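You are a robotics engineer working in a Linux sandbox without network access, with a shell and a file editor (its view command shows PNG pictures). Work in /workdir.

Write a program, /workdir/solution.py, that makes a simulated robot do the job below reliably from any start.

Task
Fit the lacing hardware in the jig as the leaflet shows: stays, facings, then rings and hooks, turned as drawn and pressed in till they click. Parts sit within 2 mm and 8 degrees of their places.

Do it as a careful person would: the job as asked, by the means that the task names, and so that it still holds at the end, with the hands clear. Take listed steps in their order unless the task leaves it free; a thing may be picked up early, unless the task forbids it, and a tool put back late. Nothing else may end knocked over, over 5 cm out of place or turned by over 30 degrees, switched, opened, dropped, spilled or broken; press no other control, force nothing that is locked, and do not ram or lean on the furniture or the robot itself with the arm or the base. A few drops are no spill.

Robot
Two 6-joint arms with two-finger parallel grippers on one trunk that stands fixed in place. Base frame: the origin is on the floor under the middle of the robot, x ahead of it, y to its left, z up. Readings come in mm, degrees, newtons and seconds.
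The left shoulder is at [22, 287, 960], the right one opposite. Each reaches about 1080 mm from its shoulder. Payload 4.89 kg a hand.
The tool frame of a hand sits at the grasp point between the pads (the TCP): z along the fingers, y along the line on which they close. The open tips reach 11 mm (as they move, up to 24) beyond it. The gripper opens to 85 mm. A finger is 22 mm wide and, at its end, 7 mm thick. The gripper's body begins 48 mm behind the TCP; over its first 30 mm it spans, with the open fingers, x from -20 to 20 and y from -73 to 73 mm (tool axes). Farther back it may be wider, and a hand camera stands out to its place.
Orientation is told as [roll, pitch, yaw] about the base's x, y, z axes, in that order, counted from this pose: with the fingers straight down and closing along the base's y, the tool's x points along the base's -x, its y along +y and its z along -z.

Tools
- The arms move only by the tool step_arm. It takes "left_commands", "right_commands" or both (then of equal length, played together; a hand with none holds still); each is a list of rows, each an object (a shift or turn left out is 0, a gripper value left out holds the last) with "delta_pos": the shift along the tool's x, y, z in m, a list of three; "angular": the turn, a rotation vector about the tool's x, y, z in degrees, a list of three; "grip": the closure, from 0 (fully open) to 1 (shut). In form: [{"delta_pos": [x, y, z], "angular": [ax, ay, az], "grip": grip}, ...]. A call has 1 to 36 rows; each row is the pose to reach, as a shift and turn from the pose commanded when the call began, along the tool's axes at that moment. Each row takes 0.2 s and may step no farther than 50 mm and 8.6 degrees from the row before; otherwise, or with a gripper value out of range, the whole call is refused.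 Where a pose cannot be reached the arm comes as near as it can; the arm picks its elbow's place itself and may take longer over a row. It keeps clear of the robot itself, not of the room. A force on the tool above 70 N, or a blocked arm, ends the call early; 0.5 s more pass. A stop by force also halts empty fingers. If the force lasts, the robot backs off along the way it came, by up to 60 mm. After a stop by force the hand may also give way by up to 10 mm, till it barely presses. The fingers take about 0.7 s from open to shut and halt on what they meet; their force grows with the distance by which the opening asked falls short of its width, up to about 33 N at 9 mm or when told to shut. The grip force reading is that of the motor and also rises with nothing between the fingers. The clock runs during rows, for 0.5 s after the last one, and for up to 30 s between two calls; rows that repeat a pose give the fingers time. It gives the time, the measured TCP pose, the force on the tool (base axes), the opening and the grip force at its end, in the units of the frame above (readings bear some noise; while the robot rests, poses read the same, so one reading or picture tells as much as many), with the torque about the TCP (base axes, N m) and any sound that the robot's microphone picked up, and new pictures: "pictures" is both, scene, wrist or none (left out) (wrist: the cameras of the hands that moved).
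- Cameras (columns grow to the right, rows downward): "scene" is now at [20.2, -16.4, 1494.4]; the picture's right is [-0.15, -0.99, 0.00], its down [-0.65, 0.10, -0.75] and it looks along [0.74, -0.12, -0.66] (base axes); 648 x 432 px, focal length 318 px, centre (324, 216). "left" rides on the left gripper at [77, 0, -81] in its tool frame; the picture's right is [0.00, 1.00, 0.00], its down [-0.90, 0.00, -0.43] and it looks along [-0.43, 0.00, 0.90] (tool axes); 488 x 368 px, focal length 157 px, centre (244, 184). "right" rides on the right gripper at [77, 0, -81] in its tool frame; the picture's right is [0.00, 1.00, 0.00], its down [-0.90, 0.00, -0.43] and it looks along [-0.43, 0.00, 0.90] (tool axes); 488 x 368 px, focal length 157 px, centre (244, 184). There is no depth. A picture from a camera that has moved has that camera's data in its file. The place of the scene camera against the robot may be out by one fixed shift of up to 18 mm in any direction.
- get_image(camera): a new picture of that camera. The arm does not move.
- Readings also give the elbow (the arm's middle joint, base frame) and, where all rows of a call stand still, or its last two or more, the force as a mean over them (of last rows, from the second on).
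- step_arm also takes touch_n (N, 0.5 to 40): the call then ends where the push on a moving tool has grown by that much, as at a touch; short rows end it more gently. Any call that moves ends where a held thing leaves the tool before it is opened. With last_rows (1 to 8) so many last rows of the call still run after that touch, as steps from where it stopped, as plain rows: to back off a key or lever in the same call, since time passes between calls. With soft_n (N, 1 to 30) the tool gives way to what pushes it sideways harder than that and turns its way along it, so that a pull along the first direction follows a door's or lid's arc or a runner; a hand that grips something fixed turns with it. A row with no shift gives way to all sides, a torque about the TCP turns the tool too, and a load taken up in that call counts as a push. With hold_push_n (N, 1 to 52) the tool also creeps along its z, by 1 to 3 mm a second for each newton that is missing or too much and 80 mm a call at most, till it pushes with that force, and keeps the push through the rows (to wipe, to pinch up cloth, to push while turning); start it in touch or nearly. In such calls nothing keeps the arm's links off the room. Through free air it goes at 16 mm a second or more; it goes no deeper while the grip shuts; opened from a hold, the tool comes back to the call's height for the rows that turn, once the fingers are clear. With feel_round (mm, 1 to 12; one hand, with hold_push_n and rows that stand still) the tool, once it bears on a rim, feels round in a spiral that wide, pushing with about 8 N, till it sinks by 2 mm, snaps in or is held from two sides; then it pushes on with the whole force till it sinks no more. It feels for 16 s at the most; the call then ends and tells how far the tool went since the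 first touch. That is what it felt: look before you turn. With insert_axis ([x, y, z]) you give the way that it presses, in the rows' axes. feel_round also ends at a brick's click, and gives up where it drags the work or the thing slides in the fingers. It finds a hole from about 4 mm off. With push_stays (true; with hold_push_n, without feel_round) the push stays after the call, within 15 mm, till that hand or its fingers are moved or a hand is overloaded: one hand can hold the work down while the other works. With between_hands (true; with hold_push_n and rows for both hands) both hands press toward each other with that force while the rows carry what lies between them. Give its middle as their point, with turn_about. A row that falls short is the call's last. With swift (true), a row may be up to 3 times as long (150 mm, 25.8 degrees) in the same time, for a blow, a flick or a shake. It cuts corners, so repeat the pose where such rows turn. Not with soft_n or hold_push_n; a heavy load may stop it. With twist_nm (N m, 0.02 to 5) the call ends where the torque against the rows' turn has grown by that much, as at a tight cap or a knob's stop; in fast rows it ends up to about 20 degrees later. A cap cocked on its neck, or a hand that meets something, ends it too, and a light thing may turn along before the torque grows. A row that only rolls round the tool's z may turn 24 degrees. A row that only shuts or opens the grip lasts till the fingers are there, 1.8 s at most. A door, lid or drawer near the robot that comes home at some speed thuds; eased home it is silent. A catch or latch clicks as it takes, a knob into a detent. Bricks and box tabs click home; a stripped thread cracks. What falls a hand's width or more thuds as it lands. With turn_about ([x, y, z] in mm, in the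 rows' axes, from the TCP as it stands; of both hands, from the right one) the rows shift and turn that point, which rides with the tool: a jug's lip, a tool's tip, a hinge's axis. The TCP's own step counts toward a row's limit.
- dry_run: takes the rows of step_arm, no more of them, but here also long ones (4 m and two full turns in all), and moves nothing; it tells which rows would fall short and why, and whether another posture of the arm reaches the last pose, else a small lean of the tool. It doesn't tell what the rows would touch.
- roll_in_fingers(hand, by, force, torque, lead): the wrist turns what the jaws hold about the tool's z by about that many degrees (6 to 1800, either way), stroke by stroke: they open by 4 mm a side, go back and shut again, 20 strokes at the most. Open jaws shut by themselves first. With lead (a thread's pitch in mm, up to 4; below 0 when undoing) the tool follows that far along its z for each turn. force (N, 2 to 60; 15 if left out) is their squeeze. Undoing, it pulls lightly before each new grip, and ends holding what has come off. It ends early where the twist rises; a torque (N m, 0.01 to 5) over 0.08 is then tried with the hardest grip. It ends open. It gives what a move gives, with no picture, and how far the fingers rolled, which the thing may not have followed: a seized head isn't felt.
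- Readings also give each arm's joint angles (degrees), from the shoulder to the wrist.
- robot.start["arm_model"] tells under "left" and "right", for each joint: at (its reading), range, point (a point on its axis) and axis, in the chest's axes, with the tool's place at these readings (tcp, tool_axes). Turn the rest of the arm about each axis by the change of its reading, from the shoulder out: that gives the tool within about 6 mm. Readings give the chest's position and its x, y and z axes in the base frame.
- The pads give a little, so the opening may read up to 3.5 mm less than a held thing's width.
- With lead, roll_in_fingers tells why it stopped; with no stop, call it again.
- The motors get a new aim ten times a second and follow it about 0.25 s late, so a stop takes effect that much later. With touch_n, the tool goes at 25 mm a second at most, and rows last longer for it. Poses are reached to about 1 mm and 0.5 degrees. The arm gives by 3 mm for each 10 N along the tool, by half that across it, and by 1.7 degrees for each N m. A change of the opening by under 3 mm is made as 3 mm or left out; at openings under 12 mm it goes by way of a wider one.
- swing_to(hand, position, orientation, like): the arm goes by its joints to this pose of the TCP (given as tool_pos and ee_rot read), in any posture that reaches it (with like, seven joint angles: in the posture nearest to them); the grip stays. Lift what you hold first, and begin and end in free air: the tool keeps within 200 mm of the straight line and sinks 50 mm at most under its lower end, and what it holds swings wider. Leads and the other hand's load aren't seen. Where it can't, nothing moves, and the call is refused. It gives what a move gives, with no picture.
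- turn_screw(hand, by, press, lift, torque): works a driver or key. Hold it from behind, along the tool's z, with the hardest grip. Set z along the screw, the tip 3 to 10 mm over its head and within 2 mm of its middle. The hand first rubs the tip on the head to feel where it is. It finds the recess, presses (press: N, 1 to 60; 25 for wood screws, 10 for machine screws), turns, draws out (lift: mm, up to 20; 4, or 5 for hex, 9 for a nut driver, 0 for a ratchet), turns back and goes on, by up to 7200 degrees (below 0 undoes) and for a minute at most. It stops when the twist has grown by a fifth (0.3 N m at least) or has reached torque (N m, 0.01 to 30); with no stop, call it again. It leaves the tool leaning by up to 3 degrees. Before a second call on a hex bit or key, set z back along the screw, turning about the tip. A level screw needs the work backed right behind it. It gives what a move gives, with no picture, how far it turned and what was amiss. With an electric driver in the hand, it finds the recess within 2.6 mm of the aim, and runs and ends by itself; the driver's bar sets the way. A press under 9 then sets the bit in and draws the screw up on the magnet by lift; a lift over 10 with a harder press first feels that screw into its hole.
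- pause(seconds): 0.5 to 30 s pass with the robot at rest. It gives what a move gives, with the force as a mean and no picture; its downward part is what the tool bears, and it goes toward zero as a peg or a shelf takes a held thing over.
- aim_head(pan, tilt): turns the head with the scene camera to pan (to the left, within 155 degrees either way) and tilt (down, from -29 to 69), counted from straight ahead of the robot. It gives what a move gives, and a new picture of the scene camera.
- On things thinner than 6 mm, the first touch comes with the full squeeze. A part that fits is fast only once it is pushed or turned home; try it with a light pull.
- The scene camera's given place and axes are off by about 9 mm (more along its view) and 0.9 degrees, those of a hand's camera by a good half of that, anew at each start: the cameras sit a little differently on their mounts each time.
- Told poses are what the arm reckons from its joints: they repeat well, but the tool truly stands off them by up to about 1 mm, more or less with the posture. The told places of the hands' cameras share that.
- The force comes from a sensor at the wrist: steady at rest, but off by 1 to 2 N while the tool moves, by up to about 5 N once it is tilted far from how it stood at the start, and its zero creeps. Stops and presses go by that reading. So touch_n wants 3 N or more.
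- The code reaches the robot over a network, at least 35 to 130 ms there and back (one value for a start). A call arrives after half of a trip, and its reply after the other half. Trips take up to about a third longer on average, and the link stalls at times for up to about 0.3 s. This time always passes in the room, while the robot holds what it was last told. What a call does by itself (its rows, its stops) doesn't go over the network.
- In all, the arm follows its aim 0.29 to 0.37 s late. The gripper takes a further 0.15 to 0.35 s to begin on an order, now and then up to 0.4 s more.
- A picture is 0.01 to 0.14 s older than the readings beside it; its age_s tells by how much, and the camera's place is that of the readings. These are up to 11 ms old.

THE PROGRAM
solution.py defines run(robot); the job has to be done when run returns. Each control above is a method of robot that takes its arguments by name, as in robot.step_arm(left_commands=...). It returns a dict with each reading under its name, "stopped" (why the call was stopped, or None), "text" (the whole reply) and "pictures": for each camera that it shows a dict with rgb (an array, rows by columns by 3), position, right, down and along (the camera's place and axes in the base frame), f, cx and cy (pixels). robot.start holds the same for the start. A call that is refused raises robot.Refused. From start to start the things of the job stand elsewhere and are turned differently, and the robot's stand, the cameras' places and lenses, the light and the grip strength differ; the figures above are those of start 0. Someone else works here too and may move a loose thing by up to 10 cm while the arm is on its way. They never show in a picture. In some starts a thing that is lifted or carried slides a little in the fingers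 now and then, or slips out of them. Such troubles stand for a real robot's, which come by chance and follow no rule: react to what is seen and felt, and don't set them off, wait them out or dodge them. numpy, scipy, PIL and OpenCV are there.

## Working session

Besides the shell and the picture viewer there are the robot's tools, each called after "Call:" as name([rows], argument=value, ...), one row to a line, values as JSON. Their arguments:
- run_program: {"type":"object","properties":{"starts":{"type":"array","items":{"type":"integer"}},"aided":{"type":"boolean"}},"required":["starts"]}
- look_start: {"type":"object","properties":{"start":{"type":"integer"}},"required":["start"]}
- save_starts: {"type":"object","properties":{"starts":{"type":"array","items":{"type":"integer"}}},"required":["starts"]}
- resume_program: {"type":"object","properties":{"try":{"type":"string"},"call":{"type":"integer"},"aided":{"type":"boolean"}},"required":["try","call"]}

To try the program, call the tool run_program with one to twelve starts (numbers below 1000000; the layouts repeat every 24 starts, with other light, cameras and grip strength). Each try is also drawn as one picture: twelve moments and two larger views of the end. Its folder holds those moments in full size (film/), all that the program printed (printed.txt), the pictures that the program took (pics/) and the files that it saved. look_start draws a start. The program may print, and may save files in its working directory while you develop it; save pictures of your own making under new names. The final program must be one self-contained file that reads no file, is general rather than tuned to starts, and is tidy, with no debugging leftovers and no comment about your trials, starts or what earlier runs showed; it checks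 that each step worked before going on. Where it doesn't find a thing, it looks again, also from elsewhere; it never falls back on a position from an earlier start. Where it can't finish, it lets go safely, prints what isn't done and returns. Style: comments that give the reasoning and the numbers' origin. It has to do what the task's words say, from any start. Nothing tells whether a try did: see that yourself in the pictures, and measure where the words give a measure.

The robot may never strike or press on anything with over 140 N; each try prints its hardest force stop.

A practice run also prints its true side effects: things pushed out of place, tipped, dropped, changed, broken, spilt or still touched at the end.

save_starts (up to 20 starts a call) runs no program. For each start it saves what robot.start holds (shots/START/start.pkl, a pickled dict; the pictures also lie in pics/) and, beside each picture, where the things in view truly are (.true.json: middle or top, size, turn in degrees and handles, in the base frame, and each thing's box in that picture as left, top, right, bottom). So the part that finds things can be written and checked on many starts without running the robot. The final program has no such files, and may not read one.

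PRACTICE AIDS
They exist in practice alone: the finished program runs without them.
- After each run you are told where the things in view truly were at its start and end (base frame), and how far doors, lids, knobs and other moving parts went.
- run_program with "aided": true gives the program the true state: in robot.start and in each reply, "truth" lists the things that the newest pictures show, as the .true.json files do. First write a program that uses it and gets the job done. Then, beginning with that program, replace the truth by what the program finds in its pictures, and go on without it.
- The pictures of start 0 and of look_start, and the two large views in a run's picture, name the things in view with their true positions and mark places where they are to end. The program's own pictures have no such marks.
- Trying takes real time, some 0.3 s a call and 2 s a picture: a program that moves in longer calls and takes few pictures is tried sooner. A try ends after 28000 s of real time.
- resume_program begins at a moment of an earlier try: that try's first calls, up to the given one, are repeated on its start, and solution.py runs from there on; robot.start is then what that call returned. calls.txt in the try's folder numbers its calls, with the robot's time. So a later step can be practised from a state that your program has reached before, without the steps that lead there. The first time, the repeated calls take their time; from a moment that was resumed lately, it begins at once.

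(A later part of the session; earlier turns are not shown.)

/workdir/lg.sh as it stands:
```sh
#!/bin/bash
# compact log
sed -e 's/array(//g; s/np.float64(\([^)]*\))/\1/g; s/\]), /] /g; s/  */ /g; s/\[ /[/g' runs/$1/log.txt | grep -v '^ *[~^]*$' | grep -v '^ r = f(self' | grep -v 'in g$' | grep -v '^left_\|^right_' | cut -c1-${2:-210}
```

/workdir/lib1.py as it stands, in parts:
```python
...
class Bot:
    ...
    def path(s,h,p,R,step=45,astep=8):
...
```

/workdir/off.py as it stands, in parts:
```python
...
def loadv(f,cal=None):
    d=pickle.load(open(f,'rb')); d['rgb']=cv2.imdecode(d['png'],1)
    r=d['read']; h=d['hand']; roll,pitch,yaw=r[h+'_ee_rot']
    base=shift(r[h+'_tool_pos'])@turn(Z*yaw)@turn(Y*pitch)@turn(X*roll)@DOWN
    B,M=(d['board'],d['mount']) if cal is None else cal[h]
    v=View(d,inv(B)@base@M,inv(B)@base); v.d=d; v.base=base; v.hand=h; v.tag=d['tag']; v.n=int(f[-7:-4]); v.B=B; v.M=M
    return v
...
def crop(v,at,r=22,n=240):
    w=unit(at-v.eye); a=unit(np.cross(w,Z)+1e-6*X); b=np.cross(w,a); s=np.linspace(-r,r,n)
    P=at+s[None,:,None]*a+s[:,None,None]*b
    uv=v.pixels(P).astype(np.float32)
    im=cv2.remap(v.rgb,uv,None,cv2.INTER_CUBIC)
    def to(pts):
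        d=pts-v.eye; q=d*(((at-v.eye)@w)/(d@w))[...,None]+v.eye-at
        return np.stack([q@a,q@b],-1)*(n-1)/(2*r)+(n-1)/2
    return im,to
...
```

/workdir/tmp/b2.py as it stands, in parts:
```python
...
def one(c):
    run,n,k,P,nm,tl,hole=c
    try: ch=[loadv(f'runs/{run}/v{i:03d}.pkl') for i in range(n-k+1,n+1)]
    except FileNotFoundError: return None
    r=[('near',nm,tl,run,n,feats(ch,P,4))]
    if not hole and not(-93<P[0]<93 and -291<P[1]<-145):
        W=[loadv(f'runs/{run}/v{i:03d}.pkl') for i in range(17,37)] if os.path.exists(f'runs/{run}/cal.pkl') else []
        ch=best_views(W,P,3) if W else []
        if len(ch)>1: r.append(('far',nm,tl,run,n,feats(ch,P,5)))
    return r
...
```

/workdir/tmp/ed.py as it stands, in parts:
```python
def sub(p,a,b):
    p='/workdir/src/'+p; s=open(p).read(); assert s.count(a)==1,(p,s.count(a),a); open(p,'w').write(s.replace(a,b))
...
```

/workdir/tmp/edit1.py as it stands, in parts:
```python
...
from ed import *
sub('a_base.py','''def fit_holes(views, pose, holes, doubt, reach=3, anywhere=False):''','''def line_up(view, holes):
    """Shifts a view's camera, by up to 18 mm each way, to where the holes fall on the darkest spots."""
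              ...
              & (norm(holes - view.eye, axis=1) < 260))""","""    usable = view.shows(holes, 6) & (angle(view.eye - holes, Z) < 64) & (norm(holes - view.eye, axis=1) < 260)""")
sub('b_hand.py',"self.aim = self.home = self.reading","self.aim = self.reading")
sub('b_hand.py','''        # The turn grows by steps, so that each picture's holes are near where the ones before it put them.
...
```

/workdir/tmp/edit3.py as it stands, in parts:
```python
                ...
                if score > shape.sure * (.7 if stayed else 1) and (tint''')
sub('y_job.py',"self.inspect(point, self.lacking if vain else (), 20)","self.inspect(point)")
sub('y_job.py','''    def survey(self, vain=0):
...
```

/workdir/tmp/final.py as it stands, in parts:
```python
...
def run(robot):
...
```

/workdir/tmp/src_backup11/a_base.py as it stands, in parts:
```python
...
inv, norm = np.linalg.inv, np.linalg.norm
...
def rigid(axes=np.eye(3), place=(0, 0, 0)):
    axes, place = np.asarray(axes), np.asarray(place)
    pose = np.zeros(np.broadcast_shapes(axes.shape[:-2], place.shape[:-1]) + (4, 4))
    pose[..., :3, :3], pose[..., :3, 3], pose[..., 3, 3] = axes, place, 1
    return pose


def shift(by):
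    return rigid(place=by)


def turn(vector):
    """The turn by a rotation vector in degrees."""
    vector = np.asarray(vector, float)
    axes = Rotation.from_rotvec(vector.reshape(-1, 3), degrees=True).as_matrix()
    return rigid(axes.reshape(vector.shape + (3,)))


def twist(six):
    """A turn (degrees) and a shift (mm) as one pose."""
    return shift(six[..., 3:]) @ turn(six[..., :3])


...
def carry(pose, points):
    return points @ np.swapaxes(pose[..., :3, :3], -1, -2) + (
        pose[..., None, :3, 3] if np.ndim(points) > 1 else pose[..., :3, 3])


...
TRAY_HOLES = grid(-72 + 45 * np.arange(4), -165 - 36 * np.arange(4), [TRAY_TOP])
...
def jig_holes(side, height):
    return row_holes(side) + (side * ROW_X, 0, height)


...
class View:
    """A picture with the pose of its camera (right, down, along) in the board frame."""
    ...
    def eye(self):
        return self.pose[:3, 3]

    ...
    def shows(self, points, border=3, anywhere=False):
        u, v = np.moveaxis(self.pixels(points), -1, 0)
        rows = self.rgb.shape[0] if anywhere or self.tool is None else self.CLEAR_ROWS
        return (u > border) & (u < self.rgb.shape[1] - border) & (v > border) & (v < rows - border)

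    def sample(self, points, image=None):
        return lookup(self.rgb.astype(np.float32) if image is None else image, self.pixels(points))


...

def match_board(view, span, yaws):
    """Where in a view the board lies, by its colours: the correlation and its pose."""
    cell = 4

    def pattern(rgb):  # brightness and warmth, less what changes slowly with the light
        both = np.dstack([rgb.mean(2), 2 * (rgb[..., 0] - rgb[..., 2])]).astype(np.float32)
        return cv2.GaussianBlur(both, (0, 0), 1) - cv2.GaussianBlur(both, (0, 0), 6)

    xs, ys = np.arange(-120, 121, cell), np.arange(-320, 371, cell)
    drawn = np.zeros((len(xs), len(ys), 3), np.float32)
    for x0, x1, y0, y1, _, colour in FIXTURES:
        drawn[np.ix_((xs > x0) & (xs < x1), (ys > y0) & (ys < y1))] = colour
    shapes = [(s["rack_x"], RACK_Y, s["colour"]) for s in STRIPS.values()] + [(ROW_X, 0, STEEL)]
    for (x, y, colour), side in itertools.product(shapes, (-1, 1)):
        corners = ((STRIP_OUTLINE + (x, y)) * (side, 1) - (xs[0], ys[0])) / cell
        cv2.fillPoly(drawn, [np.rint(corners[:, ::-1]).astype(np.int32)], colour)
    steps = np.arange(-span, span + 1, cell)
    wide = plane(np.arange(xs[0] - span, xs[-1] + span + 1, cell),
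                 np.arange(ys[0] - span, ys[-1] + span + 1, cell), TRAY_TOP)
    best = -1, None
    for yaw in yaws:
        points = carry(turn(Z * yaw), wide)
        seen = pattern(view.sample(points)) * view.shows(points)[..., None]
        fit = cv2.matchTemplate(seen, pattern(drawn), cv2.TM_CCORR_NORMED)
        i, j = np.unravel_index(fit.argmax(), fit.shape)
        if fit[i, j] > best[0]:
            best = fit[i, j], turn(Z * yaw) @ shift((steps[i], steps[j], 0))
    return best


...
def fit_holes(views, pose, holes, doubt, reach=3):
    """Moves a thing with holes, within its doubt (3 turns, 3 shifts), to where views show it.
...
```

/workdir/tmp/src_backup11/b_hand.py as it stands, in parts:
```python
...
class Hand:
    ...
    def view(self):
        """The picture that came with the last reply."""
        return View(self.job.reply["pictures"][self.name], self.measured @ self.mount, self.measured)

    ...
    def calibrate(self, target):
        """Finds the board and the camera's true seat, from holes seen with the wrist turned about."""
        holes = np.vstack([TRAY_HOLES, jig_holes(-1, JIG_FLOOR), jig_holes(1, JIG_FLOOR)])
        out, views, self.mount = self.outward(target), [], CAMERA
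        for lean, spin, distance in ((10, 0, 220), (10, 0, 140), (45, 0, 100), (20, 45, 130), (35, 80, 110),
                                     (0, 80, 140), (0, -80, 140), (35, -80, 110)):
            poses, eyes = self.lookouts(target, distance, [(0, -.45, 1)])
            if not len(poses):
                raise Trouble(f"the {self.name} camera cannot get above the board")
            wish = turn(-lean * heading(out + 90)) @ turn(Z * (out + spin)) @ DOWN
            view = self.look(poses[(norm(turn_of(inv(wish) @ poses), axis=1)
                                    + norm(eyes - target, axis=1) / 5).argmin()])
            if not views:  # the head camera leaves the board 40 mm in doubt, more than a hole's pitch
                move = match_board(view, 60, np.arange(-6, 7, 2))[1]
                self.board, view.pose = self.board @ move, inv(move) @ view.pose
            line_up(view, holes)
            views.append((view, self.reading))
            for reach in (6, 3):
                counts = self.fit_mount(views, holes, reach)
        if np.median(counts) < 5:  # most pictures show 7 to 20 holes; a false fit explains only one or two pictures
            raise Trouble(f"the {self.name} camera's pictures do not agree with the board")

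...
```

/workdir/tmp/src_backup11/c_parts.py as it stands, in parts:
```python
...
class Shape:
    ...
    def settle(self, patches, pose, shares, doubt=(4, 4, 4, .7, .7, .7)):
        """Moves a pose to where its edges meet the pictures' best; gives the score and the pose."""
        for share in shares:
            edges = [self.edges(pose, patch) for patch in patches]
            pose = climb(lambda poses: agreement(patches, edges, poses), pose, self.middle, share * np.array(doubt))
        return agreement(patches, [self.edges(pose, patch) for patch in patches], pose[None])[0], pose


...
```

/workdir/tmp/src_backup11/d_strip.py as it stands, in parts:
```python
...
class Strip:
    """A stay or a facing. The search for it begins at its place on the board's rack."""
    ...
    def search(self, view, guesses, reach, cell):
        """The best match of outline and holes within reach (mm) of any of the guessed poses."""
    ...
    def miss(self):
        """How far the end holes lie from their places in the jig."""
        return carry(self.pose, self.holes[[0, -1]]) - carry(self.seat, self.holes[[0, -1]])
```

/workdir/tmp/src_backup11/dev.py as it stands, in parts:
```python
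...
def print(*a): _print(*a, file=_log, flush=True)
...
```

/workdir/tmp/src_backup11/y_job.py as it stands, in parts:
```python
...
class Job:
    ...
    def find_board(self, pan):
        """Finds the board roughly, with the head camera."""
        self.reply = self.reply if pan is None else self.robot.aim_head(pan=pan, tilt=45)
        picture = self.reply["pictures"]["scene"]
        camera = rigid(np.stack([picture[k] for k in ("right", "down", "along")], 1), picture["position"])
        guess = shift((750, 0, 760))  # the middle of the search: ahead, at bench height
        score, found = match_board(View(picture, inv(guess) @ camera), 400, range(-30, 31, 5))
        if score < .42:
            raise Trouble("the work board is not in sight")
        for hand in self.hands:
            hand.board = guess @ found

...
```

View /workdir/tmp/v.png

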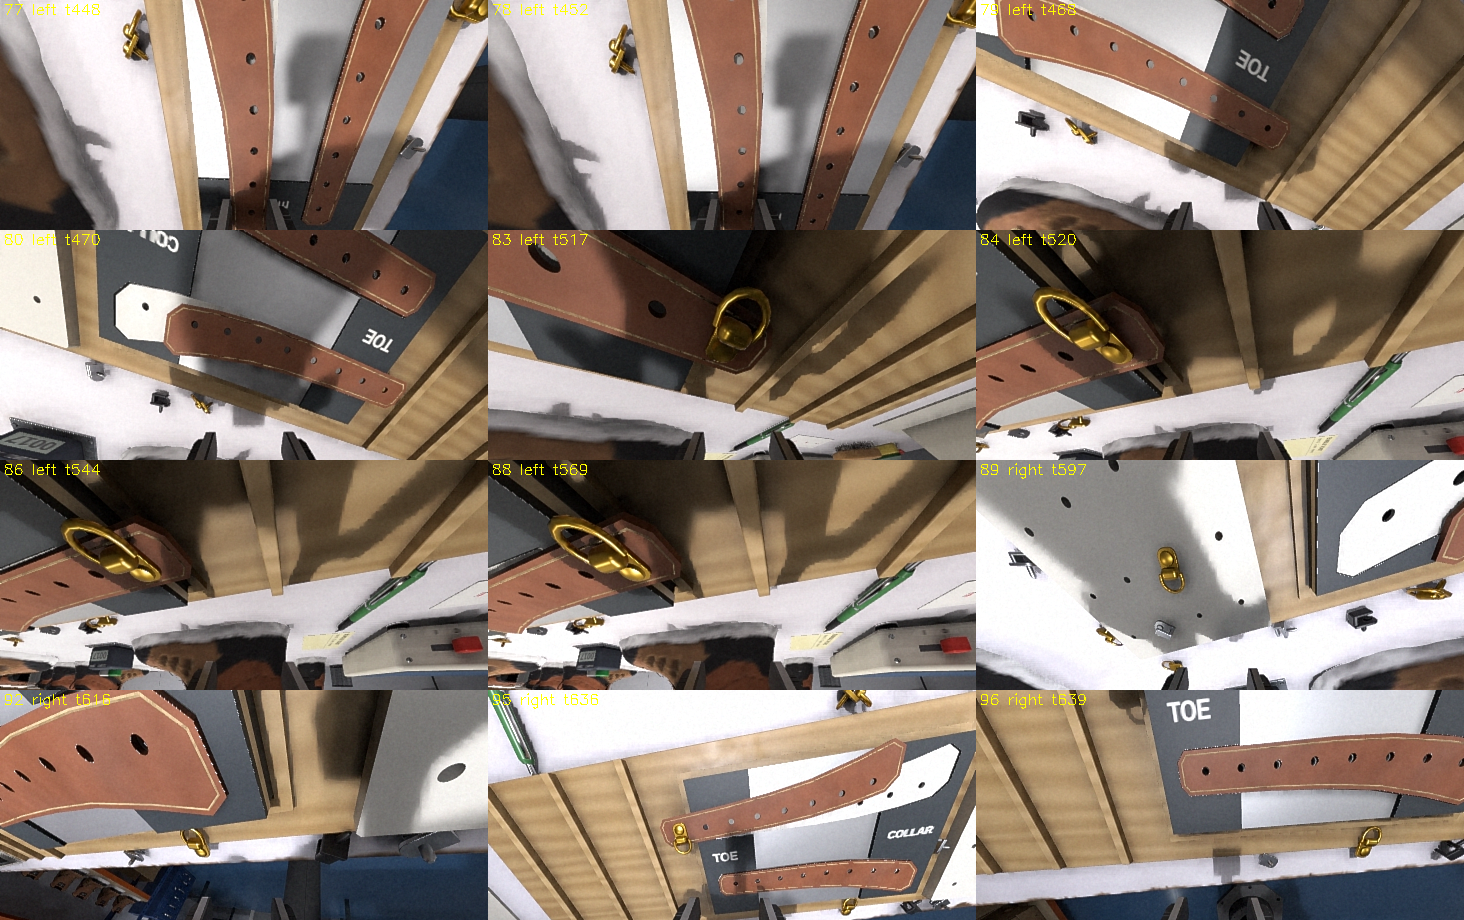

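```bash
cd /workdir && sed -n 120,127p runs/038_start37/calls.txt | cut -c1-330; echo; sed -n 143,150p runs/038_start37/calls.txt | cut -c1-330; echo; ./lg.sh 038_start37 900 | grep -a 'SURVEY' | head -1; ./lg.sh 038_start37 200 | grep -a 'FAULT\|doubt\|END\|pop'; echo; ./lg.sh 038_start64 200 | tail -42
```

```text
120 397.5 s step_arm
121 402.5 s step_arm
122 404.0 s step_arm
123 404.9 s step_arm
124 406.4 s step_arm
125 407.7 s step_arm
126 409.0 s step_arm
127 410.5 s step_arm

143 450.8 s step_arm
144 451.7 s step_arm
145 453.8 s step_arm
146 460.5 s step_arm
147 462.2 s step_arm
148 463.7 s step_arm
149 467.6 s step_arm
150 469.9 s step_arm

[137 v36 c39] SURVEY 16 rin [-65.9 -201.1 18.2] yaw -91 t0 HOLE; rin [24.4 -202.8 18.2] yaw -110 t0 HOLE; rin [-65.9 -165.1 18.2] yaw -91 t0 HOLE; rin [-96.5 -53.8 7.6] yaw -114 t5; rin [105.3 -55.9 7.6] yaw 120 t18; rin [57.9 -311.9 4.8] yaw -57 t62; bla [-105. -166.4 9.2] yaw -104 t108; rin [120.5 -314.5 8.9] yaw -21 t178; bla [123.4 -110.2 6.9] yaw -19 t102; sil [110.5 -170.9 8.3] yaw -42 t106; sil [-22.3 -326.8 6.6] yaw -32 t109; sil [-24.6 -135. 14.5] yaw 82 t109; rin [-120.8 -299.4 9. ] yaw -54 t103; sil [-104.9 20.6 10.3] yaw -178 t176; sil [62.8 -236.8 19.4] yaw -56 t0 HOLE; sil [-110.6 -206.7 10.1] yaw 50 t174
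[1422 v168 c428] press (22,) [25.5 35.8 53.6] F [-6.3, -2.6, 20.9] w 28.4 {'heard': 'pop'}
[1422 v168 c428] let go [25.5 35.8 53.6] F [-6.3, -2.6, 20.9] w 28.4 {'heard': 'pop'}
[1823 v205 c551] press (22,) [36.5 12.3 54.2] F [-5.3, -1.9, 21.5] w 12.1 {'heard': 'pop'}
[1823 v205 c551] let go [36.5 12.3 54.2] F [-5.3, -1.9, 21.5] w 12.1 {'heard': 'pop'}
[3208 v324 c972] FAULTS 13 [[31., 84.] [31., 60.] [31., 36.])]
[4204 v424 c1245] FAULTS 16 [[39.2, -84. ] [31., 60.])]
In doubt: the silver hook at [39. -84.] clicked, but does not look right.
In doubt: the ring at [31. 60.] clicked, but does not look right.
END fitted 16 laid 4 sim 4213 real 6206 cpu 731 mem 298

[2371 v193 c731] inspect [-70. -164.5 23.5] -> sil [-71.6 -165.2 19.4] yaw 106 t0 HOLE (2, 1.3) [('sil', [-71.6, -165.8, 20. ] 105.0, 0)]
[2371 v193 c731] DO fit_part left pick 0 width 16.8 kind 0 cost 25.1 opening 24.8 lean 0
[2392 v193 c737] took 17.8 at [-0.1 0.3 -0.4] ask 13.8 N 12.8
[2395 v193 c738] hover sil [38.6 -83.9 44.1] yaw 90 t0 [('sil', [39.9, -84.2, 45. ] 79.0, 1)]
[2402 v193 c741] press (22,) [39.6 -84.5 53.9] F [-7.4, 3.0, 19.3] w 17.8 {'heard': 'snap'}
[2402 v193 c741] let go [39.6 -84.5 53.9] F [-7.4, 3.0, 19.3] w 17.8 {'heard': 'snap'}
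[2406 v193 c744] SEAT 15 silver hook
[2416 v195 c746] inspect [-72. -237. 26.3] -> sil [-70.5 -235.6 25.3] yaw -41 t108 (2, 1.54) [('sil', [-70.2, -236.8, 26.1] -31.0, 108)]
[2416 v195 c746] DO shift_part left pick 3 width 16.8 kind 0 cost 59.5 opening 24.8 pitch -80 lean 27.9 sink 5.6 aimed 1 hole 2
[2432 v195 c752] took 17.0 at [-0.1 -0.1 0.1] ask 13.0 N 14.2
[2436 v195 c753] hover sil [-67.9 -238. 36.7] yaw 165 t28 [('sil', [-68.2, -237.8, 38.1] 159.0, 29)]
[2439 v195 c754] let go [-85.1 -233.4 39.9] F [-1.4, 0.4, 0.9] w 17.0 the force on the tool ch 
[2457 v198 c759] inspect [-68.3 -238.1 21.8] -> sil [-58.4 -243.9 25.4] yaw -40 t111 (3, 1.43) [('sil', [-58.1, -244.8, 26.1] -47.0, 108)]
[2457 v198 c759] DO shift_part left pick 2 width 16.8 kind 0 cost 63.6 opening 24.8 pitch -80 lean 30.9 sink 5.2 aimed 1 hole 2
[2477 v198 c765] took 17.0 at [-0.1 0.2 0. ] ask 13.0 N 12.8
[2482 v198 c766] hover sil [-68.4 -238.5 36.2] yaw 165 t31 [('sil', [-70.2, -238.8, 38.1] 163.0, 32)]
[2484 v198 c767] let go [-84.6 -233.9 39.8] F [-1.3, 1.8, 1.8] w 16.6 the force on the tool ch 
[2503 v201 c772] inspect [-68. -238.2 22.1] -> sil [-59.3 -241.8 25.2] yaw -2 t112 (3, 1.35) [('sil', [-59.2, -242.8, 26.1] -8.0, 108)]
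[2503 v201 c772] DO shift_part left pick 2 width 16.8 kind 0 cost 64.8 opening 24.8 pitch -80 lean 32 sink 5 aimed 1 hole 2
[2523 v201 c778] took 16.6 at [-0.3 -0.2 0.2] ask 12.6 N 15.2
[2527 v201 c779] hover sil [-67.6 -235.9 36.9] yaw -165 t32 [('sil', [-68.2, -236.8, 38.1] -166.0, 28)]
[2529 v201 c780] let go [-84.2 -240.6 40.4] F [-0.7, 1.0, 2.2] w 16.6 the force on the tool ch 
[2544 v204 c785] inspect [-67.8 -236. 22.2] -> sil [-58.9 -233.6 25.3] yaw 18 t111 (3, 1.86) [('sil', [-58.2, -233.8, 26.1] 13.0, 108)]
[2544 v204 c785] DO shift_part left pick 8 width 16.8 kind 0 cost 54.4 opening 24.8 pitch 80 lean 23.2 sink 6.3 aimed 1 hole 2
[2564 v204 c791] took 17.0 at [0.2 -0. 0.1] ask 13.0 N 12.3
[2569 v204 c792] hover sil [-69.2 -236.9 36.7] yaw -165 t23 [('sil', [-69.2, -237.8, 38.1] -165.0, 21)]
[2571 v204 c793] let go [-87.9 -241.5 41.1] F [-0.8, 1.6, 2.2] w 17.0 the force on the tool ch 
[2590 v207 c798] inspect [-68.8 -236.3 21.4] -> sil [-59. -235.4 25.3] yaw 17 t115 (3, 1.68) [('sil', [-58.2, -235.8, 26.1] 11.0, 108)]
[2590 v207 c798] DO shift_part left pick 8 width 16.8 kind 0 cost 61.4 opening 24.8 pitch -80 lean 27.5 sink 5.7 aimed 1 hole 2
[2607 v207 c804] took 17.0 at [-0. 0.2 -0.2] ask 13.0 N 15.1
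[2611 v207 c805] hover sil [-67.9 -236.7 36.7] yaw -165 t28 [('sil', [-68.2, -236.8, 38.1] -164.0, 21)]
[2615 v207 c806] let go [-88.1 -242.1 36.2] F [-1.5, 1.5, 3.9] w 17.0 
[2636 v213 c814] ROUND [0. -0. -0.4 0.9 0.1 -0. ] 16 sil [-68.3 -236.2 21.8] yaw -165 t28
[2647 v215 c816] inspect [-68.3 -236.2 21.8] -> sil [-71.4 -237.1 19.4] yaw -156 t0 HOLE (2, 1.71) [('sil', [-70.8, -237.3, 20.1] -154.0, 0)]
[2647 v215 c816] DO fit_part left pick 0 width 16.8 kind 0 cost 22.1 opening 24.8 lean 0
[2664 v215 c822] took 17.0 at [0.2 0.3 -0.5] ask 13.0 N 12.1
[2668 v215 c823] hover sil [-38.6 -84.4 45.5] yaw -90 t0 [('sil', [-37.7, -85.3, 45.9] -88.0, 1)]
[2674 v215 c826] press (22,) [-38.5 -83.7 54.3] F [-6.5, 2.3, 19.9] w 17.0 {'heard': 'snap'}
[2674 v215 c826] let go [-38.5 -83.7 54.3] F [-6.5, 2.3, 19.9] w 17.0 {'heard': 'snap'}
[2693 v221 c835] FAULTS 16 [[39.2, -84. ])]
In doubt: the silver hook at [39. -84.] clicked, but does not look right.
END fitted 16 laid 4 sim 2702 real 4140 cpu 354 mem 274
```

```bash
cd /workdir && cat src/e_plan.py
```

```text
# ------------------------------------------------------------------ choosing grasps
# Costs are rough odds against success, on the scale of one for each degree by which
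# a pin still leans when it is let go.

YAWS = np.arange(0, 360, 15)
SKIM = .2  # the least gap between a fingertip and what is below it


class Table:
    """Columns of equal length; indexing picks rows."""

    def __init__(self, **columns):
        self.__dict__ = columns

    def __getitem__(self, rows):
        return Table(**{name: column[rows] for name, column in vars(self).items()})

    def __len__(self):
        return len(self.cost)

    @staticmethod
    def join(tables):
        return Table(**{name: np.concatenate([vars(table)[name] for table in tables]) for name in vars(tables[0])})

    def best(self, count=None):
        return self[np.argsort(self.cost)[:count]]


def top_edges(low, high):
    corners = np.array([(low[0], low[1]), (high[0], low[1]), high[:2], (low[0], high[1]), low[:2]])
    points = np.vstack([np.linspace(a, b, int(norm(b - a) / 2)) for a, b in zip(corners, corners[1:])])
    return np.c_[points, np.full(len(points), high[2])]


def finger_gap(tools, width, opening, solids, others):
    """How near the fingers come to walls and to other things, open or shut; below 0 if they hit."""
    boxes = finger_boxes(opening)
    boxes[:, 1, 2] += tip_reach(width) - tip_reach(opening)
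    points = carry(tools, finger_sweep(width, opening))
    gap, low_end, high_end = np.full(len(tools), 9.), points.min(1) - 9, points.max(1) + 9

    def miss(near, cloud, margin):
        near = near & (gap > 0)
        cloud = cloud[box_gap(cloud, [(low_end[near].min(0), high_end[near].max(0))]) < 0] if near.any() else []
        if len(cloud):
            gap[near] = np.minimum(gap[near], box_gap(carry(inv(tools[near]), cloud), boxes).min(1) - margin)

    for low, high in solids:  # to skim a top is harmless, so only points below it count
        near = ((low_end < high) & (high_end > low)).all(1) & (low_end[:, 2] + 9 < high[2]) & (gap > 0)
        aside = box_gap(points[near, :, :2], [(low[:2], high[:2])])
        gap[near] = np.minimum(gap[near], np.where(points[near, :, 2] < high[2], aside, 9).min(1))
        miss(near, top_edges(low, high), 0)
    for other in others:
        cloud = other.points[::3]
        miss(((low_end < cloud.max(0)) & (high_end > cloud.min(0))).all(1), cloud, .7)
    return gap


def hand_fits(hand, tools, opening, others):
    """Whether the arm reaches some poses and the way in and out, and has room there for all but the fingers."""
    solids = np.concatenate([SOLIDS] + [[other.box] for other in others])
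    outside = shift(10 * Z) @ tools @ shift(-22 * Z)
    fits = hand.reaches(tools) & hand.reaches(outside, 6)
    for poses in (tools, outside):
        fits[fits] = hand.spare(poses[fits], hand_balls(opening), 5, solids) > 0
    return fits


def lowest_finger(tools, width):
    """Height of the fingers' lowest corner, for tools that close along a level line."""
    return tools[..., 2, 3] + tip_reach(width) * tools[..., 2, 2] - 11 * abs(tools[..., 2, 0])


def on_jig(part):
    return surface(part.middle) >= JIG_FLOOR


LOOSE_GRIP = 3


def grips(part, kinds):
    """Lines to close along: kind, axis, width, the two points that the pads touch, and a cost.

    The first kinds are the shape's sure grips. LOOSE_GRIP is any level line, to get a part out of a corner.
    """
    for kind, (axis, touched, cost) in enumerate(part.shape.grips):
        if kind in kinds:
            touched = np.array(touched)
            yield kind, part.pose[:3, :3] @ axis, np.ptp(touched @ axis), carry(part.pose, touched), cost
    if LOOSE_GRIP in kinds:
        points = part.points
        for axis in heading(np.r_[np.arange(0, 180, 15), bearing(part.pose[:3, :3].T)]):
            along = points @ axis
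            touched = np.array([points[along < along.min() + .6].mean(0), points[along > along.max() - .6].mean(0)])
            # A grip whose two points do not face each other twists the part as it shuts.
            # So does one that meets a point too near the ground to get hold of.
            low = np.maximum(surface(touched) + 2.2 - touched[:, 2], 0)
            cost = 12 + part.shape.grips[-1][2] + .7 * angle(touched[1] - touched[0], axis) + 8 * low.sum()
            yield LOOSE_GRIP, axis, np.ptp(along), touched + low[:, None] * Z, cost


def holds(hand, part, others, kinds):
    """The free grasps of a part."""
    tables, grounds = [], [FACING_TOP] * int(on_jig(part))
    for kind, axis, width, touched, cost in grips(part, kinds):
        if abs(axis[2]) > .65:
            continue
        down = unit(axis * axis[2] - Z)
        frame = rigid(np.stack([np.cross(axis, down), axis, down], 1), touched.mean(0))
        pitches = np.arange(-60, 61, 15 if kind == LOOSE_GRIP else 7.5)
        pitch, flip, aside = grid(pitches, (0, 180), np.linspace(-8.4, 8.4, 7)).T
        tools = (frame @ turn(pitch[:, None] * Y) @ turn(flip[:, None] * Z)
                 @ shift(aside[:, None] * X - tip_reach(width) * Z))
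        # The plates are thin, so besides some set depths come those at which the tips just skim what is below.
        lowest = carry(tools, finger_sweep(width, width + 8))[..., 2].min(1)
        skims = [(lowest - ground - SKIM) / -tools[:, 2, 2] for ground in set(surface(touched)) | set(grounds)]
        depths = np.array(skims + [np.full(len(tools), depth) for depth in (1.6, 2.6, 4.2, 7.5)])
        tools = (tools @ shift(depths[..., None] * Z))[depths < 11]
        local = carry(inv(tools), touched)
        cover = np.minimum(11 - abs(local[..., 0]), tip_reach(width) - local[..., 2]).min(1)
        same = np.ones(len(tools))
        table = Table(tool=tools, width=width * same, kind=kind * same,
                      cost=cost + hand.job.whim() + 25 / np.maximum(cover, .1) + .1 * angle(tools[:, :3, 2], -Z))
        table = table[(cover > .7) & (lowest_finger(tools, width) > 0)]
        # Where the part is wider than the grip, as a ring is at its loop, the pads must stay clear of it.
        wider = part.points[abs((part.points - touched.mean(0)) @ axis) > width / 2 + .6]
        if len(wider):
            x, _, z = np.moveaxis(carry(inv(table.tool), wider), -1, 0)
            table = table[np.maximum(abs(x) - 11, z - tip_reach(width)).min(1) > 1]
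        table = table[hand_fits(hand, table.tool, width + 8, others)]
        for play in (8, 4.5) if len(table) else ():
            gap = finger_gap(table.tool, width, width + play, hand.job.solids, others)
            tables.append(table[gap > .5])
            tables[-1].opening = tables[-1].width + play
            tables[-1].cost += 12 / gap[gap > .5] + 40 / play
    if not tables:
        return []
    grasps = Table.join(tables)
    for failed in hand.job.failures:  # after a miss, try something else
        grasps.cost += 25 * ((norm(grasps.tool[:, :3, 3] - failed[:3, 3], axis=1) < 12)
                             & (abs(grasps.tool[:, :3, 1] @ failed[:3, 1]) > .95))
    return grasps


def fittings(hand, part, others, seat):
    """The grasps from above of a standing part that also suit a seat in the jig, the best first."""
    tables = []
    for kind in (0, 1):
        grasps = holds(hand, part, others, [kind])
        if not len(grasps):
            continue
        width = grasps.width[0]
        grasps.goal = seat @ inv(part.pose) @ grasps.tool
        grasps.lean = angle(grasps.goal[:, :3, 2], -Z)
        grasps.cost += grasps.lean + abs(carry(inv(grasps.goal), seat[:3, 3])[:, 0])
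        grasps = grasps[(grasps.lean < 35) & (lowest_finger(grasps.goal, width) > seat[2, 3] - .3)]
        grasps = grasps[hand_fits(hand, grasps.goal, 36, others)]
        if len(grasps):
            tables.append(grasps[finger_gap(grasps.goal, width, width + 5, [], others) > .3])
    return Table.join(tables).best() if tables else []


def plan_fitting(hand, part, others, seat):
    grasps = fittings(hand, part, others, seat)
    return grasps[0] if len(grasps) else None


def stand_costs(hands, seat, fitted):
    """For each hole of the tray and each of YAWS: how much dearer than at best it is to fit a part from there."""
    stands = shift(TRAY_HOLES)[:, None, None] @ turn(YAWS[:, None, None] * Z) @ inv(seat.pose)
    costs = np.full((len(TRAY_HOLES), len(YAWS)), 200.)
    for hand in hands:
        grasps = fittings(hand, seat, fitted, seat.pose)
        if len(grasps):
            grasps = grasps[:150]
            costs = np.minimum(costs, np.where(hand.reaches(stands @ grasps.tool, -4), grasps.cost, 200).min(2))
    costs = np.max([np.roll(costs, step, 1) for step in (-1, 0, 1)], 0)  # a part turns a little as it drops in
    return np.minimum(costs - costs.min(), 50)


def plan_move(hand, part, others, kinds, place_costs):
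    """The best grasp and place on the tray to bring a part nearer to standing in a hole, or None.

    A grasp can only turn a part about the line that it closes along. If that brings the pin within
    50 degrees of plumb it is aimed at a hole; else the part is laid down, to be grasped anew.
    """
    grasps, free = holds(hand, part, others, kinds), np.flatnonzero(np.isfinite(place_costs[:, 0]))
    if not len(grasps) or not len(free):
        return None
    # First the hand's pitch at the tray, with the hole at the origin.
    pitches = np.arange(-80, 81, 5)
    ways = grasps.best(1200)
    ways = ways[np.repeat(np.arange(len(ways)), len(pitches))]
    ways.pitch = np.resize(pitches, len(ways))
    tools = turn(ways.pitch[:, None] * Y) @ DOWN
    poses = tools @ inv(ways.tool) @ part.pose
    ways.lean = angle(poses[:, :3, 2], Z)
    head = part.shape.sparse[part.shape.sparse[:, 2] > 0][::8]
    tip = carry(poses, (1.2 - PIN) * Z) - 1.2 * Z
    fingers = lowest_finger(tools, ways.width)
    body = (poses[:, 2, :3] @ head.T).min(1) + poses[:, 2, 3]
    ways.sink = np.minimum(fingers, body) - tip[:, 2]  # how deep the pin may go
    ways.aimed = (ways.lean < 50) & (ways.sink > 2.2)
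    drop = np.maximum(np.minimum(body, tip[:, 2]) - fingers, 0)
    # A part that is let go with its pin above the level by more than 7 degrees falls on its back.
    laying = 75 + 2 * drop + .3 * np.maximum(ways.lean - 60, 0) + 1.2 * np.maximum(ways.lean - 97, 0)
    ways.cost += .05 * abs(ways.pitch) + np.where(ways.aimed, ways.lean + 40 / np.maximum(ways.sink, 1), laying)
    spot = np.where(ways.aimed[:, None], tip, carry(poses, part.shape.middle))
    spot[:, 2] = np.minimum(np.minimum(fingers, body), np.where(ways.aimed, np.inf, tip[:, 2]))
    ways.goal = shift(-spot) @ tools
    # Then the hole and the side that the hand comes from, for the best way at each pitch.
    ways = Table.join([ways[ways.pitch == pitch].best(1) for pitch in pitches])
    ways.cost += hand.job.whim(len(ways))
    hole, yaw = grid(free, YAWS).T
    count = len(ways)
    ways = ways[np.repeat(np.arange(count), len(hole))]
    ways.hole = np.tile(hole, count).astype(int)
    ways.goal = shift(TRAY_HOLES[ways.hole]) @ turn(np.tile(yaw, count)[:, None] * Z) @ ways.goal
    ways.pose = ways.goal @ inv(ways.tool) @ part.pose
    rolls = posture(hand.mirror, hand.board @ np.stack([ways.tool, ways.goal]))[3]
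    yaw = np.rint(bearing(ways.pose[:, :3, 0]) / 15).astype(int) % len(YAWS)
    borders = (abs(TRAY_HOLES[:, :2] - TRAY_HOLES[:, :2].mean(0)) > 40).sum(1)[ways.hole]
    # A part that is laid down may roll, and is best grasped again if its top faces the free side, the robot's.
    ways.cost += .02 * abs(rolls[0] - rolls[1]) + np.where(
        ways.aimed, place_costs[ways.hole, yaw] + (1 + ways.lean / 12) * borders,
        .2 * place_costs[ways.hole].min(1) + 6 * borders + 4 * ways.pose[:, 0, 2])
    ways = ways.best()
    for start in range(0, len(ways), 800):
        some = ways[start:start + 800]
        some = some[hand_fits(hand, some.goal, 36, others)]
        for k in range(len(some)):
            way = some[k]
            if (box_gap(carry(way.pose, part.shape.sparse), [other.box for other in others]).min() > 8
                    and finger_gap(way.goal[None], way.width, way.width + 7, [], others)[0] > 3):
                return way
    return None


def plan_push(hand, part, others):
    """For a part that no grasp gets: the stroke of the shut fingers that shoves it to the most room, or None."""
    points, tips = part.points, finger_sweep(0, 0)
    tips = tips[tips[:, 2] > tip_reach(0) - 6]
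    walls = [box for box in hand.job.solids if box[1, 2] > points[:, 2].min() + 2] + [other.box for other in others]
    compass, spin, lean, side, aside = grid(YAWS, range(0, 360, 90), (0, 20, 40), range(0, 360, 90), (0, -8, 8)).T
    ways = heading(compass)
    tools = turn(lean[:, None] * heading(side)) @ turn((compass + spin)[:, None] * Z) @ DOWN @ shift(-Z * tip_reach(0))
    behind = dot(carry(tools, tips), ways[:, None]).max(1) - (ways @ (points - part.middle).T).min(1) + 2
    tools = shift(part.middle - behind[:, None] * ways + aside[:, None] * np.cross(Z, ways)) @ tools
    passed = np.hstack([carry(shift(far * ways) @ tools, tips) for far in (0, 9, 18)])
    rise = (surface(passed) - passed[..., 2]).max(1) + .7
    tools = shift(rise[:, None] * Z) @ tools
    overlap = points[:, 2].max() - passed[..., 2].min(1) - rise
    moved = points[::6] + np.array([6, 16])[:, None, None, None] * ways[:, None]
    room = np.minimum(box_gap(moved, walls), moved[..., 0] - BENCH_EDGE - 12).min(-1).clip(None, 10).sum(0)
    cost = lean / 3 + abs(aside) + 60 / np.maximum(overlap, .1) - 3 * room + hand.job.whim(len(tools))
    ways = Table(tool=tools, goal=shift(18 * ways) @ tools, cost=cost)[overlap > 2]
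    ways = ways[hand_fits(hand, ways.tool, 0, others) & hand_fits(hand, ways.goal, 0, others)]
    if len(ways):
        ways = ways[(finger_gap(ways.tool, 0, 0, hand.job.solids, others + [part]) > .3)
                    & (finger_gap(ways.goal, 0, 0, hand.job.solids, hand.job.fitted) > .3)]
    for failed in hand.job.failures:
        ways.cost += 25 * (norm(ways.tool[:, :3, 3] - failed[:3, 3], axis=1) < 8)
    return ways.best()[0] if len(ways) else None


def plan_strip(hand, strip, others):
    """The best grasp across a strip, with the pose to lay it down in: its seat, or else the rack; or None.

    In the jig the fingers must come between the two rims. They hold best toward TOE, where the strip
    hardly tapers, and the camera should look along it. The tips go 3.8 mm deep if they can: with less
    than 3 they tend to press the strip out, and with more the jig's floor stops them too early.
    """
    tables = []
    for y in np.arange(-76, 81, 12):
        ends = np.array([strip.edges_at(y + step) for step in (-11, 11)])
        along, width = ends[1].mean(0) - ends[0].mean(0), norm(ends[0, 0] - ends[0, 1])
        pitch, flip, depth, way = grid(np.arange(-35, 36, 5), (0, 180), (3.8, 2.9, 2.3, 1.8), range(3)).T
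        # The rack has room under the strip, so there the hand may lean a little to reach farther.
        rack, lean = way > 0, 7 * (way == 2)
        tools = turn(Z * (bearing(along) + flip)[:, None]) @ turn(pitch[:, None] * Y) @ DOWN
        tools = shift(-Z * (lowest_finger(tools, width) + depth + width / 2 * np.radians(lean))[:, None]
                      - tip_reach(width) * tools[:, :3, 2] * (1, 1, 0)) @ tools
        tools = shift(ends.mean((0, 1))) @ turn(-lean[:, None] * unit(along)) @ tools
        same, pose = np.ones(len(tools)), np.where(rack[:, None, None], strip.relay, strip.seat)
        table = Table(tool=strip.pose @ tools, goal=pose @ tools, pose=pose, width=width * same,
                      opening=(width + 10) * same,
                      cost=abs(y - 44) / 2 + pitch ** 2 / 25 + flip / 2 + 40 * (3.8 - depth) ** 2 + 120 * rack + lean)
        table = table[norm(pose[:, :3, 3] - strip.pose[:3, 3], axis=1) > 5 * rack - 1]
        table = table[hand_fits(hand, table.tool, width + 10, []) & hand_fits(hand, table.goal, width + 10, [])]
        if len(table):
            gap = np.minimum(finger_gap(table.tool, width, width + 10, hand.job.solids, others),
                             finger_gap(shift(2.2 * Z) @ table.goal, width, width + 10, hand.job.solids, []))
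            table.cost += 20 / np.maximum(gap, .1)
            tables.append(table[gap > .5])
    ways = Table.join(tables) if tables else []
    for failed in hand.job.failures if tables else ():
        ways.cost += 15 * (norm(ways.tool[:, :3, 3] - failed[:3, 3], axis=1) < 10)
    return ways.best()[0] if len(ways) else None
```

```bash
cd /workdir && cat > tmp/x2.py <<'E'
import re, glob, collections, subprocess, numpy as np
rows = collections.defaultdict(list)
for d in sorted(glob.glob('runs/0[23]*_start*')):
    if int(d[5:8]) < 26: continue
    try: txt = subprocess.run(['./lg.sh', d[5:], '300'], capture_output=True, text=True).stdout.split('\n')
    except Exception: continue
    for i, l in enumerate(txt):
        m = re.search(r'DO fit_part \w+ pick \S+ width (\S+) kind (\S+)', l)
        if not m or i + 3 >= len(txt): continue
        t = re.search(r'took (\S+)', txt[i + 1]); h = re.search(r"hover (\w+) .* yaw (\S+) t\d+ \[(.*)\]", txt[i + 2]); p = re.search(r'press .* w (\S+)', txt[i + 3])
        if not (t and h and p): continue
        c = re.findall(r"\('(\w+)', \[\s*(\S+)\s+(\S+)\s+(\S+?)\s*\] (\S+), (\d+)\)", h.group(3))
        c = [x for x in c if float(x[3]) > 38]
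        if len(c) != 1: continue
        err = (float(c[0][4]) - float(h.group(2)) + 180) % 360 - 180
        rows[(h.group(1), m.group(1), m.group(2))].append((float(t.group(1)), float(p.group(1)), err, float(c[0][5]), d[5:]))
for k, v in rows.items():
    print(k, len(v))
    by = collections.defaultdict(list)
    for t, p, e, tilt, d in v: by[p].append((e, tilt, d))
    for p in sorted(by):
        e = np.array([x[0] for x in by[p]])
        print('   w', p, len(e), 'yaw err mean', e.mean().round(1), 'abs max', abs(e).max(), 'n>5', (abs(e) > 5).sum(), [x for x in by[p] if abs(x[0]) > 6][:5])
E
python3 tmp/x2.py
```

```text
('rin', '28.7', '0') 67
   w 2.3 1 yaw err mean 0.0 abs max 0.0 n>5 0 []
   w 2.7 1 yaw err mean 0.0 abs max 0.0 n>5 0 []
   w 7.9 1 yaw err mean 0.0 abs max 0.0 n>5 0 []
   w 14.8 1 yaw err mean 0.0 abs max 0.0 n>5 0 []
   w 14.9 1 yaw err mean 0.0 abs max 0.0 n>5 0 []
   w 18.0 1 yaw err mean 1.0 abs max 1.0 n>5 0 []
   w 28.4 1 yaw err mean 0.0 abs max 0.0 n>5 0 []
   w 28.7 30 yaw err mean -0.1 abs max 4.0 n>5 0 []
   w 28.8 23 yaw err mean 0.2 abs max 2.0 n>5 0 []
   w 28.9 7 yaw err mean 0.0 abs max 2.0 n>5 0 []
('sil', '16.8', '0') 172
   w 13.9 1 yaw err mean 0.0 abs max 0.0 n>5 0 []
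   w 14.0 1 yaw err mean 0.0 abs max 0.0 n>5 0 []
   w 16.4 1 yaw err mean -1.0 abs max 1.0 n>5 0 []
   w 16.6 12 yaw err mean -0.1 abs max 1.0 n>5 0 []
   w 16.7 22 yaw err mean -0.3 abs max 2.0 n>5 0 []
   w 16.8 85 yaw err mean 0.0 abs max 2.0 n>5 0 []
   w 16.9 12 yaw err mean 0.1 abs max 2.0 n>5 0 []
   w 17.0 4 yaw err mean 0.8 abs max 2.0 n>5 0 []
   w 17.1 8 yaw err mean 0.6 abs max 4.0 n>5 0 []
   w 17.2 14 yaw err mean -0.1 abs max 3.0 n>5 0 []
   w 17.3 11 yaw err mean -0.3 abs max 3.0 n>5 0 []
   w 17.8 1 yaw err mean -11.0 abs max 11.0 n>5 1 [(-11.0, 1.0, '038_start64')]
('bla', '16.8', '0') 44
   w 16.6 2 yaw err mean 0.5 abs max 1.0 n>5 0 []
   w 16.7 9 yaw err mean -0.4 abs max 2.0 n>5 0 []
   w 16.8 26 yaw err mean 0.0 abs max 1.0 n>5 0 []
   w 16.9 2 yaw err mean -0.5 abs max 1.0 n>5 0 []
   w 17.1 2 yaw err mean -1.0 abs max 1.0 n>5 0 []
   w 17.2 2 yaw err mean 0.0 abs max 1.0 n>5 0 []
   w 17.3 1 yaw err mean -2.0 abs max 2.0 n>5 0 []
('rin', '11.8', '0') 236
   w 11.8 15 yaw err mean 0.1 abs max 2.0 n>5 0 []
   w 11.9 61 yaw err mean 0.1 abs max 1.0 n>5 0 []
   w 12.0 82 yaw err mean 0.2 abs max 2.0 n>5 0 []
   w 12.1 63 yaw err mean -0.2 abs max 3.0 n>5 0 []
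   w 12.2 15 yaw err mean 0.1 abs max 1.0 n>5 0 []
('rin', '28.7', '1') 22
   w 28.3 2 yaw err mean -1.5 abs max 2.0 n>5 0 []
   w 28.4 2 yaw err mean -1.5 abs max 2.0 n>5 0 []
   w 28.5 1 yaw err mean 1.0 abs max 1.0 n>5 0 []
   w 28.7 2 yaw err mean 0.5 abs max 1.0 n>5 0 []
   w 28.8 13 yaw err mean -0.2 abs max 3.0 n>5 0 []
   w 28.9 2 yaw err mean 1.0 abs max 1.0 n>5 0 []
```

```bash
cd /workdir && cat > tmp/x3.py <<'E'
from off import *
import re, subprocess, copy
for run in ['038_start37', '038_start64', '038_start36', '038_start42', '038_start20']:
    txt = subprocess.run(['./lg.sh', run, '100'], capture_output=True, text=True).stdout.split('\n')
    laid = 0; fitted = 0; k = 0
    for l in txt:
        m = re.search(r'SEAT (\d+)', l)
        if m: fitted = int(m.group(1)); laid = 4
        m = re.search(r'v(\d+) c\d+\] ROUND (\[.*?\])', l)
        if not m or laid < 4: continue
        k += 1
        if k > 5 and k % 3: continue
        n = int(m.group(1))
        for back in (0, 1, 2, 3, 4):
            vs = [loadv(f'runs/{run}/v{i:03d}.pkl') for i in range(n - 5 - back, n + 1 - back)]
            if all(100 < v.eye[2] < 220 for v in vs) and abs(vs[0].eye[1] - 40) < 70 and vs[-1].eye[1] < -150: break
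        else: print('?', l); continue
        holes = np.vstack([TRAY_HOLES, jig_holes(-1, 29), jig_holes(1, 29)])
        doubt = np.array([.001, .001, 3, 10, 10, .001])
        out = []
        for s in ((0, 0), (0, 36), (0, -36), (0, 24), (0, -24), (45, 0), (0, 72)):
            out.append(fit_holes(vs, shift((*s, 0)), holes, doubt, 8)[1])
        move = fit_holes(vs, rigid(), holes, doubt, 8)[0]
        sc = []
        t = time.time()
        for side in (-1, 1):
            st = Strip('facing', side)
            good = sorted(vs, key=lambda v: -v.shows(carry(move @ st.seat, st.rim)).mean())[:2]
            score, pose = st.settle(good, move @ st.seat, (1, 1.5, .5, 1, 1, 1.5))
            st.pose = inv(move) @ pose
            sc.append((round(score, 2), abs(st.miss()[:, :2]).max().round(1), st.miss()[:, 2].max().round(1)))
        print(run, n, fitted, m.group(2), out, str(sc).replace('np.float64', '').replace('np.float32', ''), round(time.time() - t, 1))
E
PYTHONPATH=$PYTHONPATH:. python3 tmp/x3.py
```

```text
038_start37 101 1 [-0. -0. 0.2 -0.6 36.2 -0. ] [10, 7, 24, 1, 6, 9, 6] [((0.44), (5.1), (-5.3)), ((0.69), (9.7), (3.1))] 0.6
038_start37 110 1 [0. 0. 0. 0. 0. 0.] [31, 19, 15, 1, 4, 20, 11] [((0.96), (0.3), (0.0)), ((0.66), (1.3), (-1.1))] 0.6
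038_start37 120 2 [-0. 0. -0.1 0.6 0.1 0. ] [38, 24, 21, 6, 10, 26, 15] [((1.39), (0.5), (0.6)), ((0.64), (1.4), (-2.1))] 0.6
038_start37 128 2 [0. 0. 0. 0. 0. 0.] [23, 20, 18, 2, 4, 21, 14] [((1.09), (0.5), (0.3)), ((0.74), (1.1), (-2.5))] 0.6
038_start37 138 2 [0. 0. 0. 0. 0. 0.] [34, 23, 19, 4, 4, 24, 12] [((1.37), (0.4), (0.7)), ((1.26), (0.9), (-2.1))] 0.6
038_start37 146 2 [0. 0. 0. 0. 0. 0.] [24, 13, 12, 5, 5, 12, 11] [((1.35), (0.3), (0.6)), ((1.09), (1.2), (-2.1))] 0.4
038_start37 203 6 [0. 0. 0. 0. 0. 0.] [26, 19, 18, 1, 2, 19, 9] [((1.12), (0.5), (0.6)), ((1.19), (0.6), (-1.9))] 0.5
038_start37 348 15 [-0. -0. -0.3 1. -0.2 0. ] [29, 23, 22, 1, 0, 22, 14] [((0.72), (0.7), (1.3)), ((0.36), (4.2), (2.5))] 0.4
038_start37 390 15 [0. 0. 0. 0. 0. 0.] [30, 24, 21, 1, 2, 23, 15] [((0.65), (1.1), (0.4)), ((0.61), (0.7), (-2.1))] 0.5
038_start64 115 9 [-0. -0. 0.2 -1.1 -0.1 -0. ] [29, 22, 19, 2, 1, 21, 16] [((0.81), (0.4), (0.9)), ((0.77), (1.6), (-0.8))] 0.5
038_start64 149 12 [0. 0. 0. 0. 0. 0.] [25, 20, 19, 1, 1, 19, 14] [((0.69), (0.3), (0.8)), ((0.73), (1.3), (-1.0))] 0.4
038_start64 175 14 [0. 0. 0. 0. 0. 0.] [11, 18, 18, 1, 0, 16, 11] [((0.84), (0.5), (2.4)), ((0.58), (1.0), (0.4))] 0.5
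038_start64 191 14 [0. 0. 0. 0. 0. 0.] [27, 21, 18, 1, 4, 22, 16] [((0.91), (0.7), (-0.4)), ((0.85), (1.1), (-1.5))] 0.5
038_start64 213 15 [0. -0. -0.4 0.9 0.1 -0. ] [26, 21, 18, 1, 2, 23, 16] [((0.84), (0.9), (1.1)), ((0.75), (1.0), (-0.8))] 0.5
038_start36 104 6 [0. 0. 0. 0. 0. 0.] [26, 21, 20, 1, 4, 12, 13] [((0.89), (0.6), (0.3)), ((0.99), (0.9), (-0.2))] 0.5
038_start36 115 6 [0. 0. 0. 0. 0. 0.] [27, 17, 16, 1, 3, 18, 14] [((1.17), (0.2), (0.3)), ((1.02), (1.1), (0.3))] 0.5
038_start36 175 13 [0. 0. 0. 0. 0. 0.] [30, 22, 17, 3, 0, 21, 3] [((0.98), (0.4), (0.9)), ((0.78), (1.0), (0.8))] 0.6
038_start20 84 0 [0. 0. 0. 0. 0. 0.] [31, 14, 2, 11, 8, 17, 14] [((0.79), (0.7), (0.3)), ((1.03), (0.4), (-0.0))] 0.4
038_start20 92 0 [0. 0. 0. 0. 0. 0.] [40, 18, 16, 5, 6, 20, 15] [((1.45), (0.4), (0.6)), ((1.31), (0.6), (0.4))] 0.4
038_start20 144 10 [0. 0. 0. 0. 0. 0.] [34, 24, 22, 4, 9, 20, 5] [((0.98), (0.7), (1.4)), ((0.67), (1.2), (2.5))] 0.5
038_start20 161 11 [0. 0. 0. 0. 0. 0.] [36, 25, 27, 1, 2, 28, 12] [((0.83), (0.9), (-0.3)), ((0.81), (0.5), (-0.8))] 0.5
038_start20 174 11 [0. 0. 0. 0. 0. 0.] [23, 20, 17, 3, 1, 21, 12] [((0.6), (1.1), (0.7)), ((0.61), (0.4), (0.5))] 0.4
038_start20 188 11 [0. 0. 0. 0. 0. 0.] [31, 25, 20, 3, 1, 19, 21] [((0.94), (1.3), (1.5)), ((0.68), (0.3), (0.2))] 0.4
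038_start20 241 13 [0. 0. 0. 0. 0. 0.] [28, 21, 17, 3, 2, 23, 14] [((0.54), (0.6), (0.2)), ((0.61), (1.6), (1.0))] 0.5
```

```bash
cd /workdir && cp -r src tmp/src_backup11b && cat > tmp/e40.py <<'E'
import sys; sys.path.insert(0,'/workdir/tmp')
from ed import *
sub('a_base.py','''def match_board(view, span, yaws):
    """Where in a view the board lies, by its colours: the correlation and its pose."""''','''def match_board(views, span, yaws):
    """Where some views show the board, by its colours: the correlation and its pose."""''')
sub('a_base.py','''        seen = pattern(view.sample(points)) * view.shows(points)[..., None]
''','''        shown = np.array([view.shows(points)[..., None] for view in views])
        seen = (shown * [pattern(view.sample(points)) for view in views]).sum(0) / np.float32(shown.sum(0).clip(1))
''')
sub('b_hand.py','match_board(view, 60,','match_board([view], 60,')
sub('y_job.py','match_board(View(picture, inv(guess) @ camera), 400,','match_board([View(picture, inv(guess) @ camera)], 400,')
E
python3 tmp/e40.py && cat > tmp/x4.py <<'E'
from off import *
import re, subprocess, copy
errs = []
for d in sorted(glob.glob('runs/03[48]_start*')):
    run = d[5:]
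    txt = subprocess.run(['./lg.sh', run, '100'], capture_output=True, text=True).stdout.split('\n')
    k = 0; out = []
    for l in txt:
        m = re.search(r'v(\d+) c\d+\] ROUND \[(.*?)\]', l)
        if not m: continue
        k += 1
        if k > 4 and k % 3: continue
        n = int(m.group(1)); true = twist(np.array(m.group(2).split(), float))
        for back in (0, 1, 2, 3, 4):
            vs = [loadv(f'runs/{run}/v{i:03d}.pkl') for i in range(n - 5 - back, n + 1 - back)]
            if all(100 < v.eye[2] < 220 for v in vs) and abs(vs[0].eye[1] - 40) < 70 and vs[-1].eye[1] < -150: break
        else: continue
        t = time.time()
        off = shift((*np.random.uniform(-70, 70, 2), 0)) @ turn(Z * np.random.uniform(-6, 6)) if k % 2 else rigid()
        for v in vs: v.pose = off @ v.pose
        s, mv = match_board(vs, 120, range(-15, 16, 3))
        holes = np.vstack([TRAY_HOLES, jig_holes(-1, 29), jig_holes(1, 29)])
        e = norm(carry(mv, holes) - carry(off @ inv(true), holes), axis=1).max()
        out.append(f'{s:.2f}/{e:.0f}'); errs.append(e)
    print(run, *out, round(time.time() - t, 1))
print(len(errs), np.percentile(errs, (50, 90, 99, 100)))
E
PYTHONPATH=$PYTHONPATH:. python3 tmp/x4.py
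```

```text
Traceback (most recent call last):
  File "/workdir/tmp/x4.py", line 25, in <module>
    print(run, *out, round(time.time() - t, 1))
                                         ^
NameError: name 't' is not defined
```

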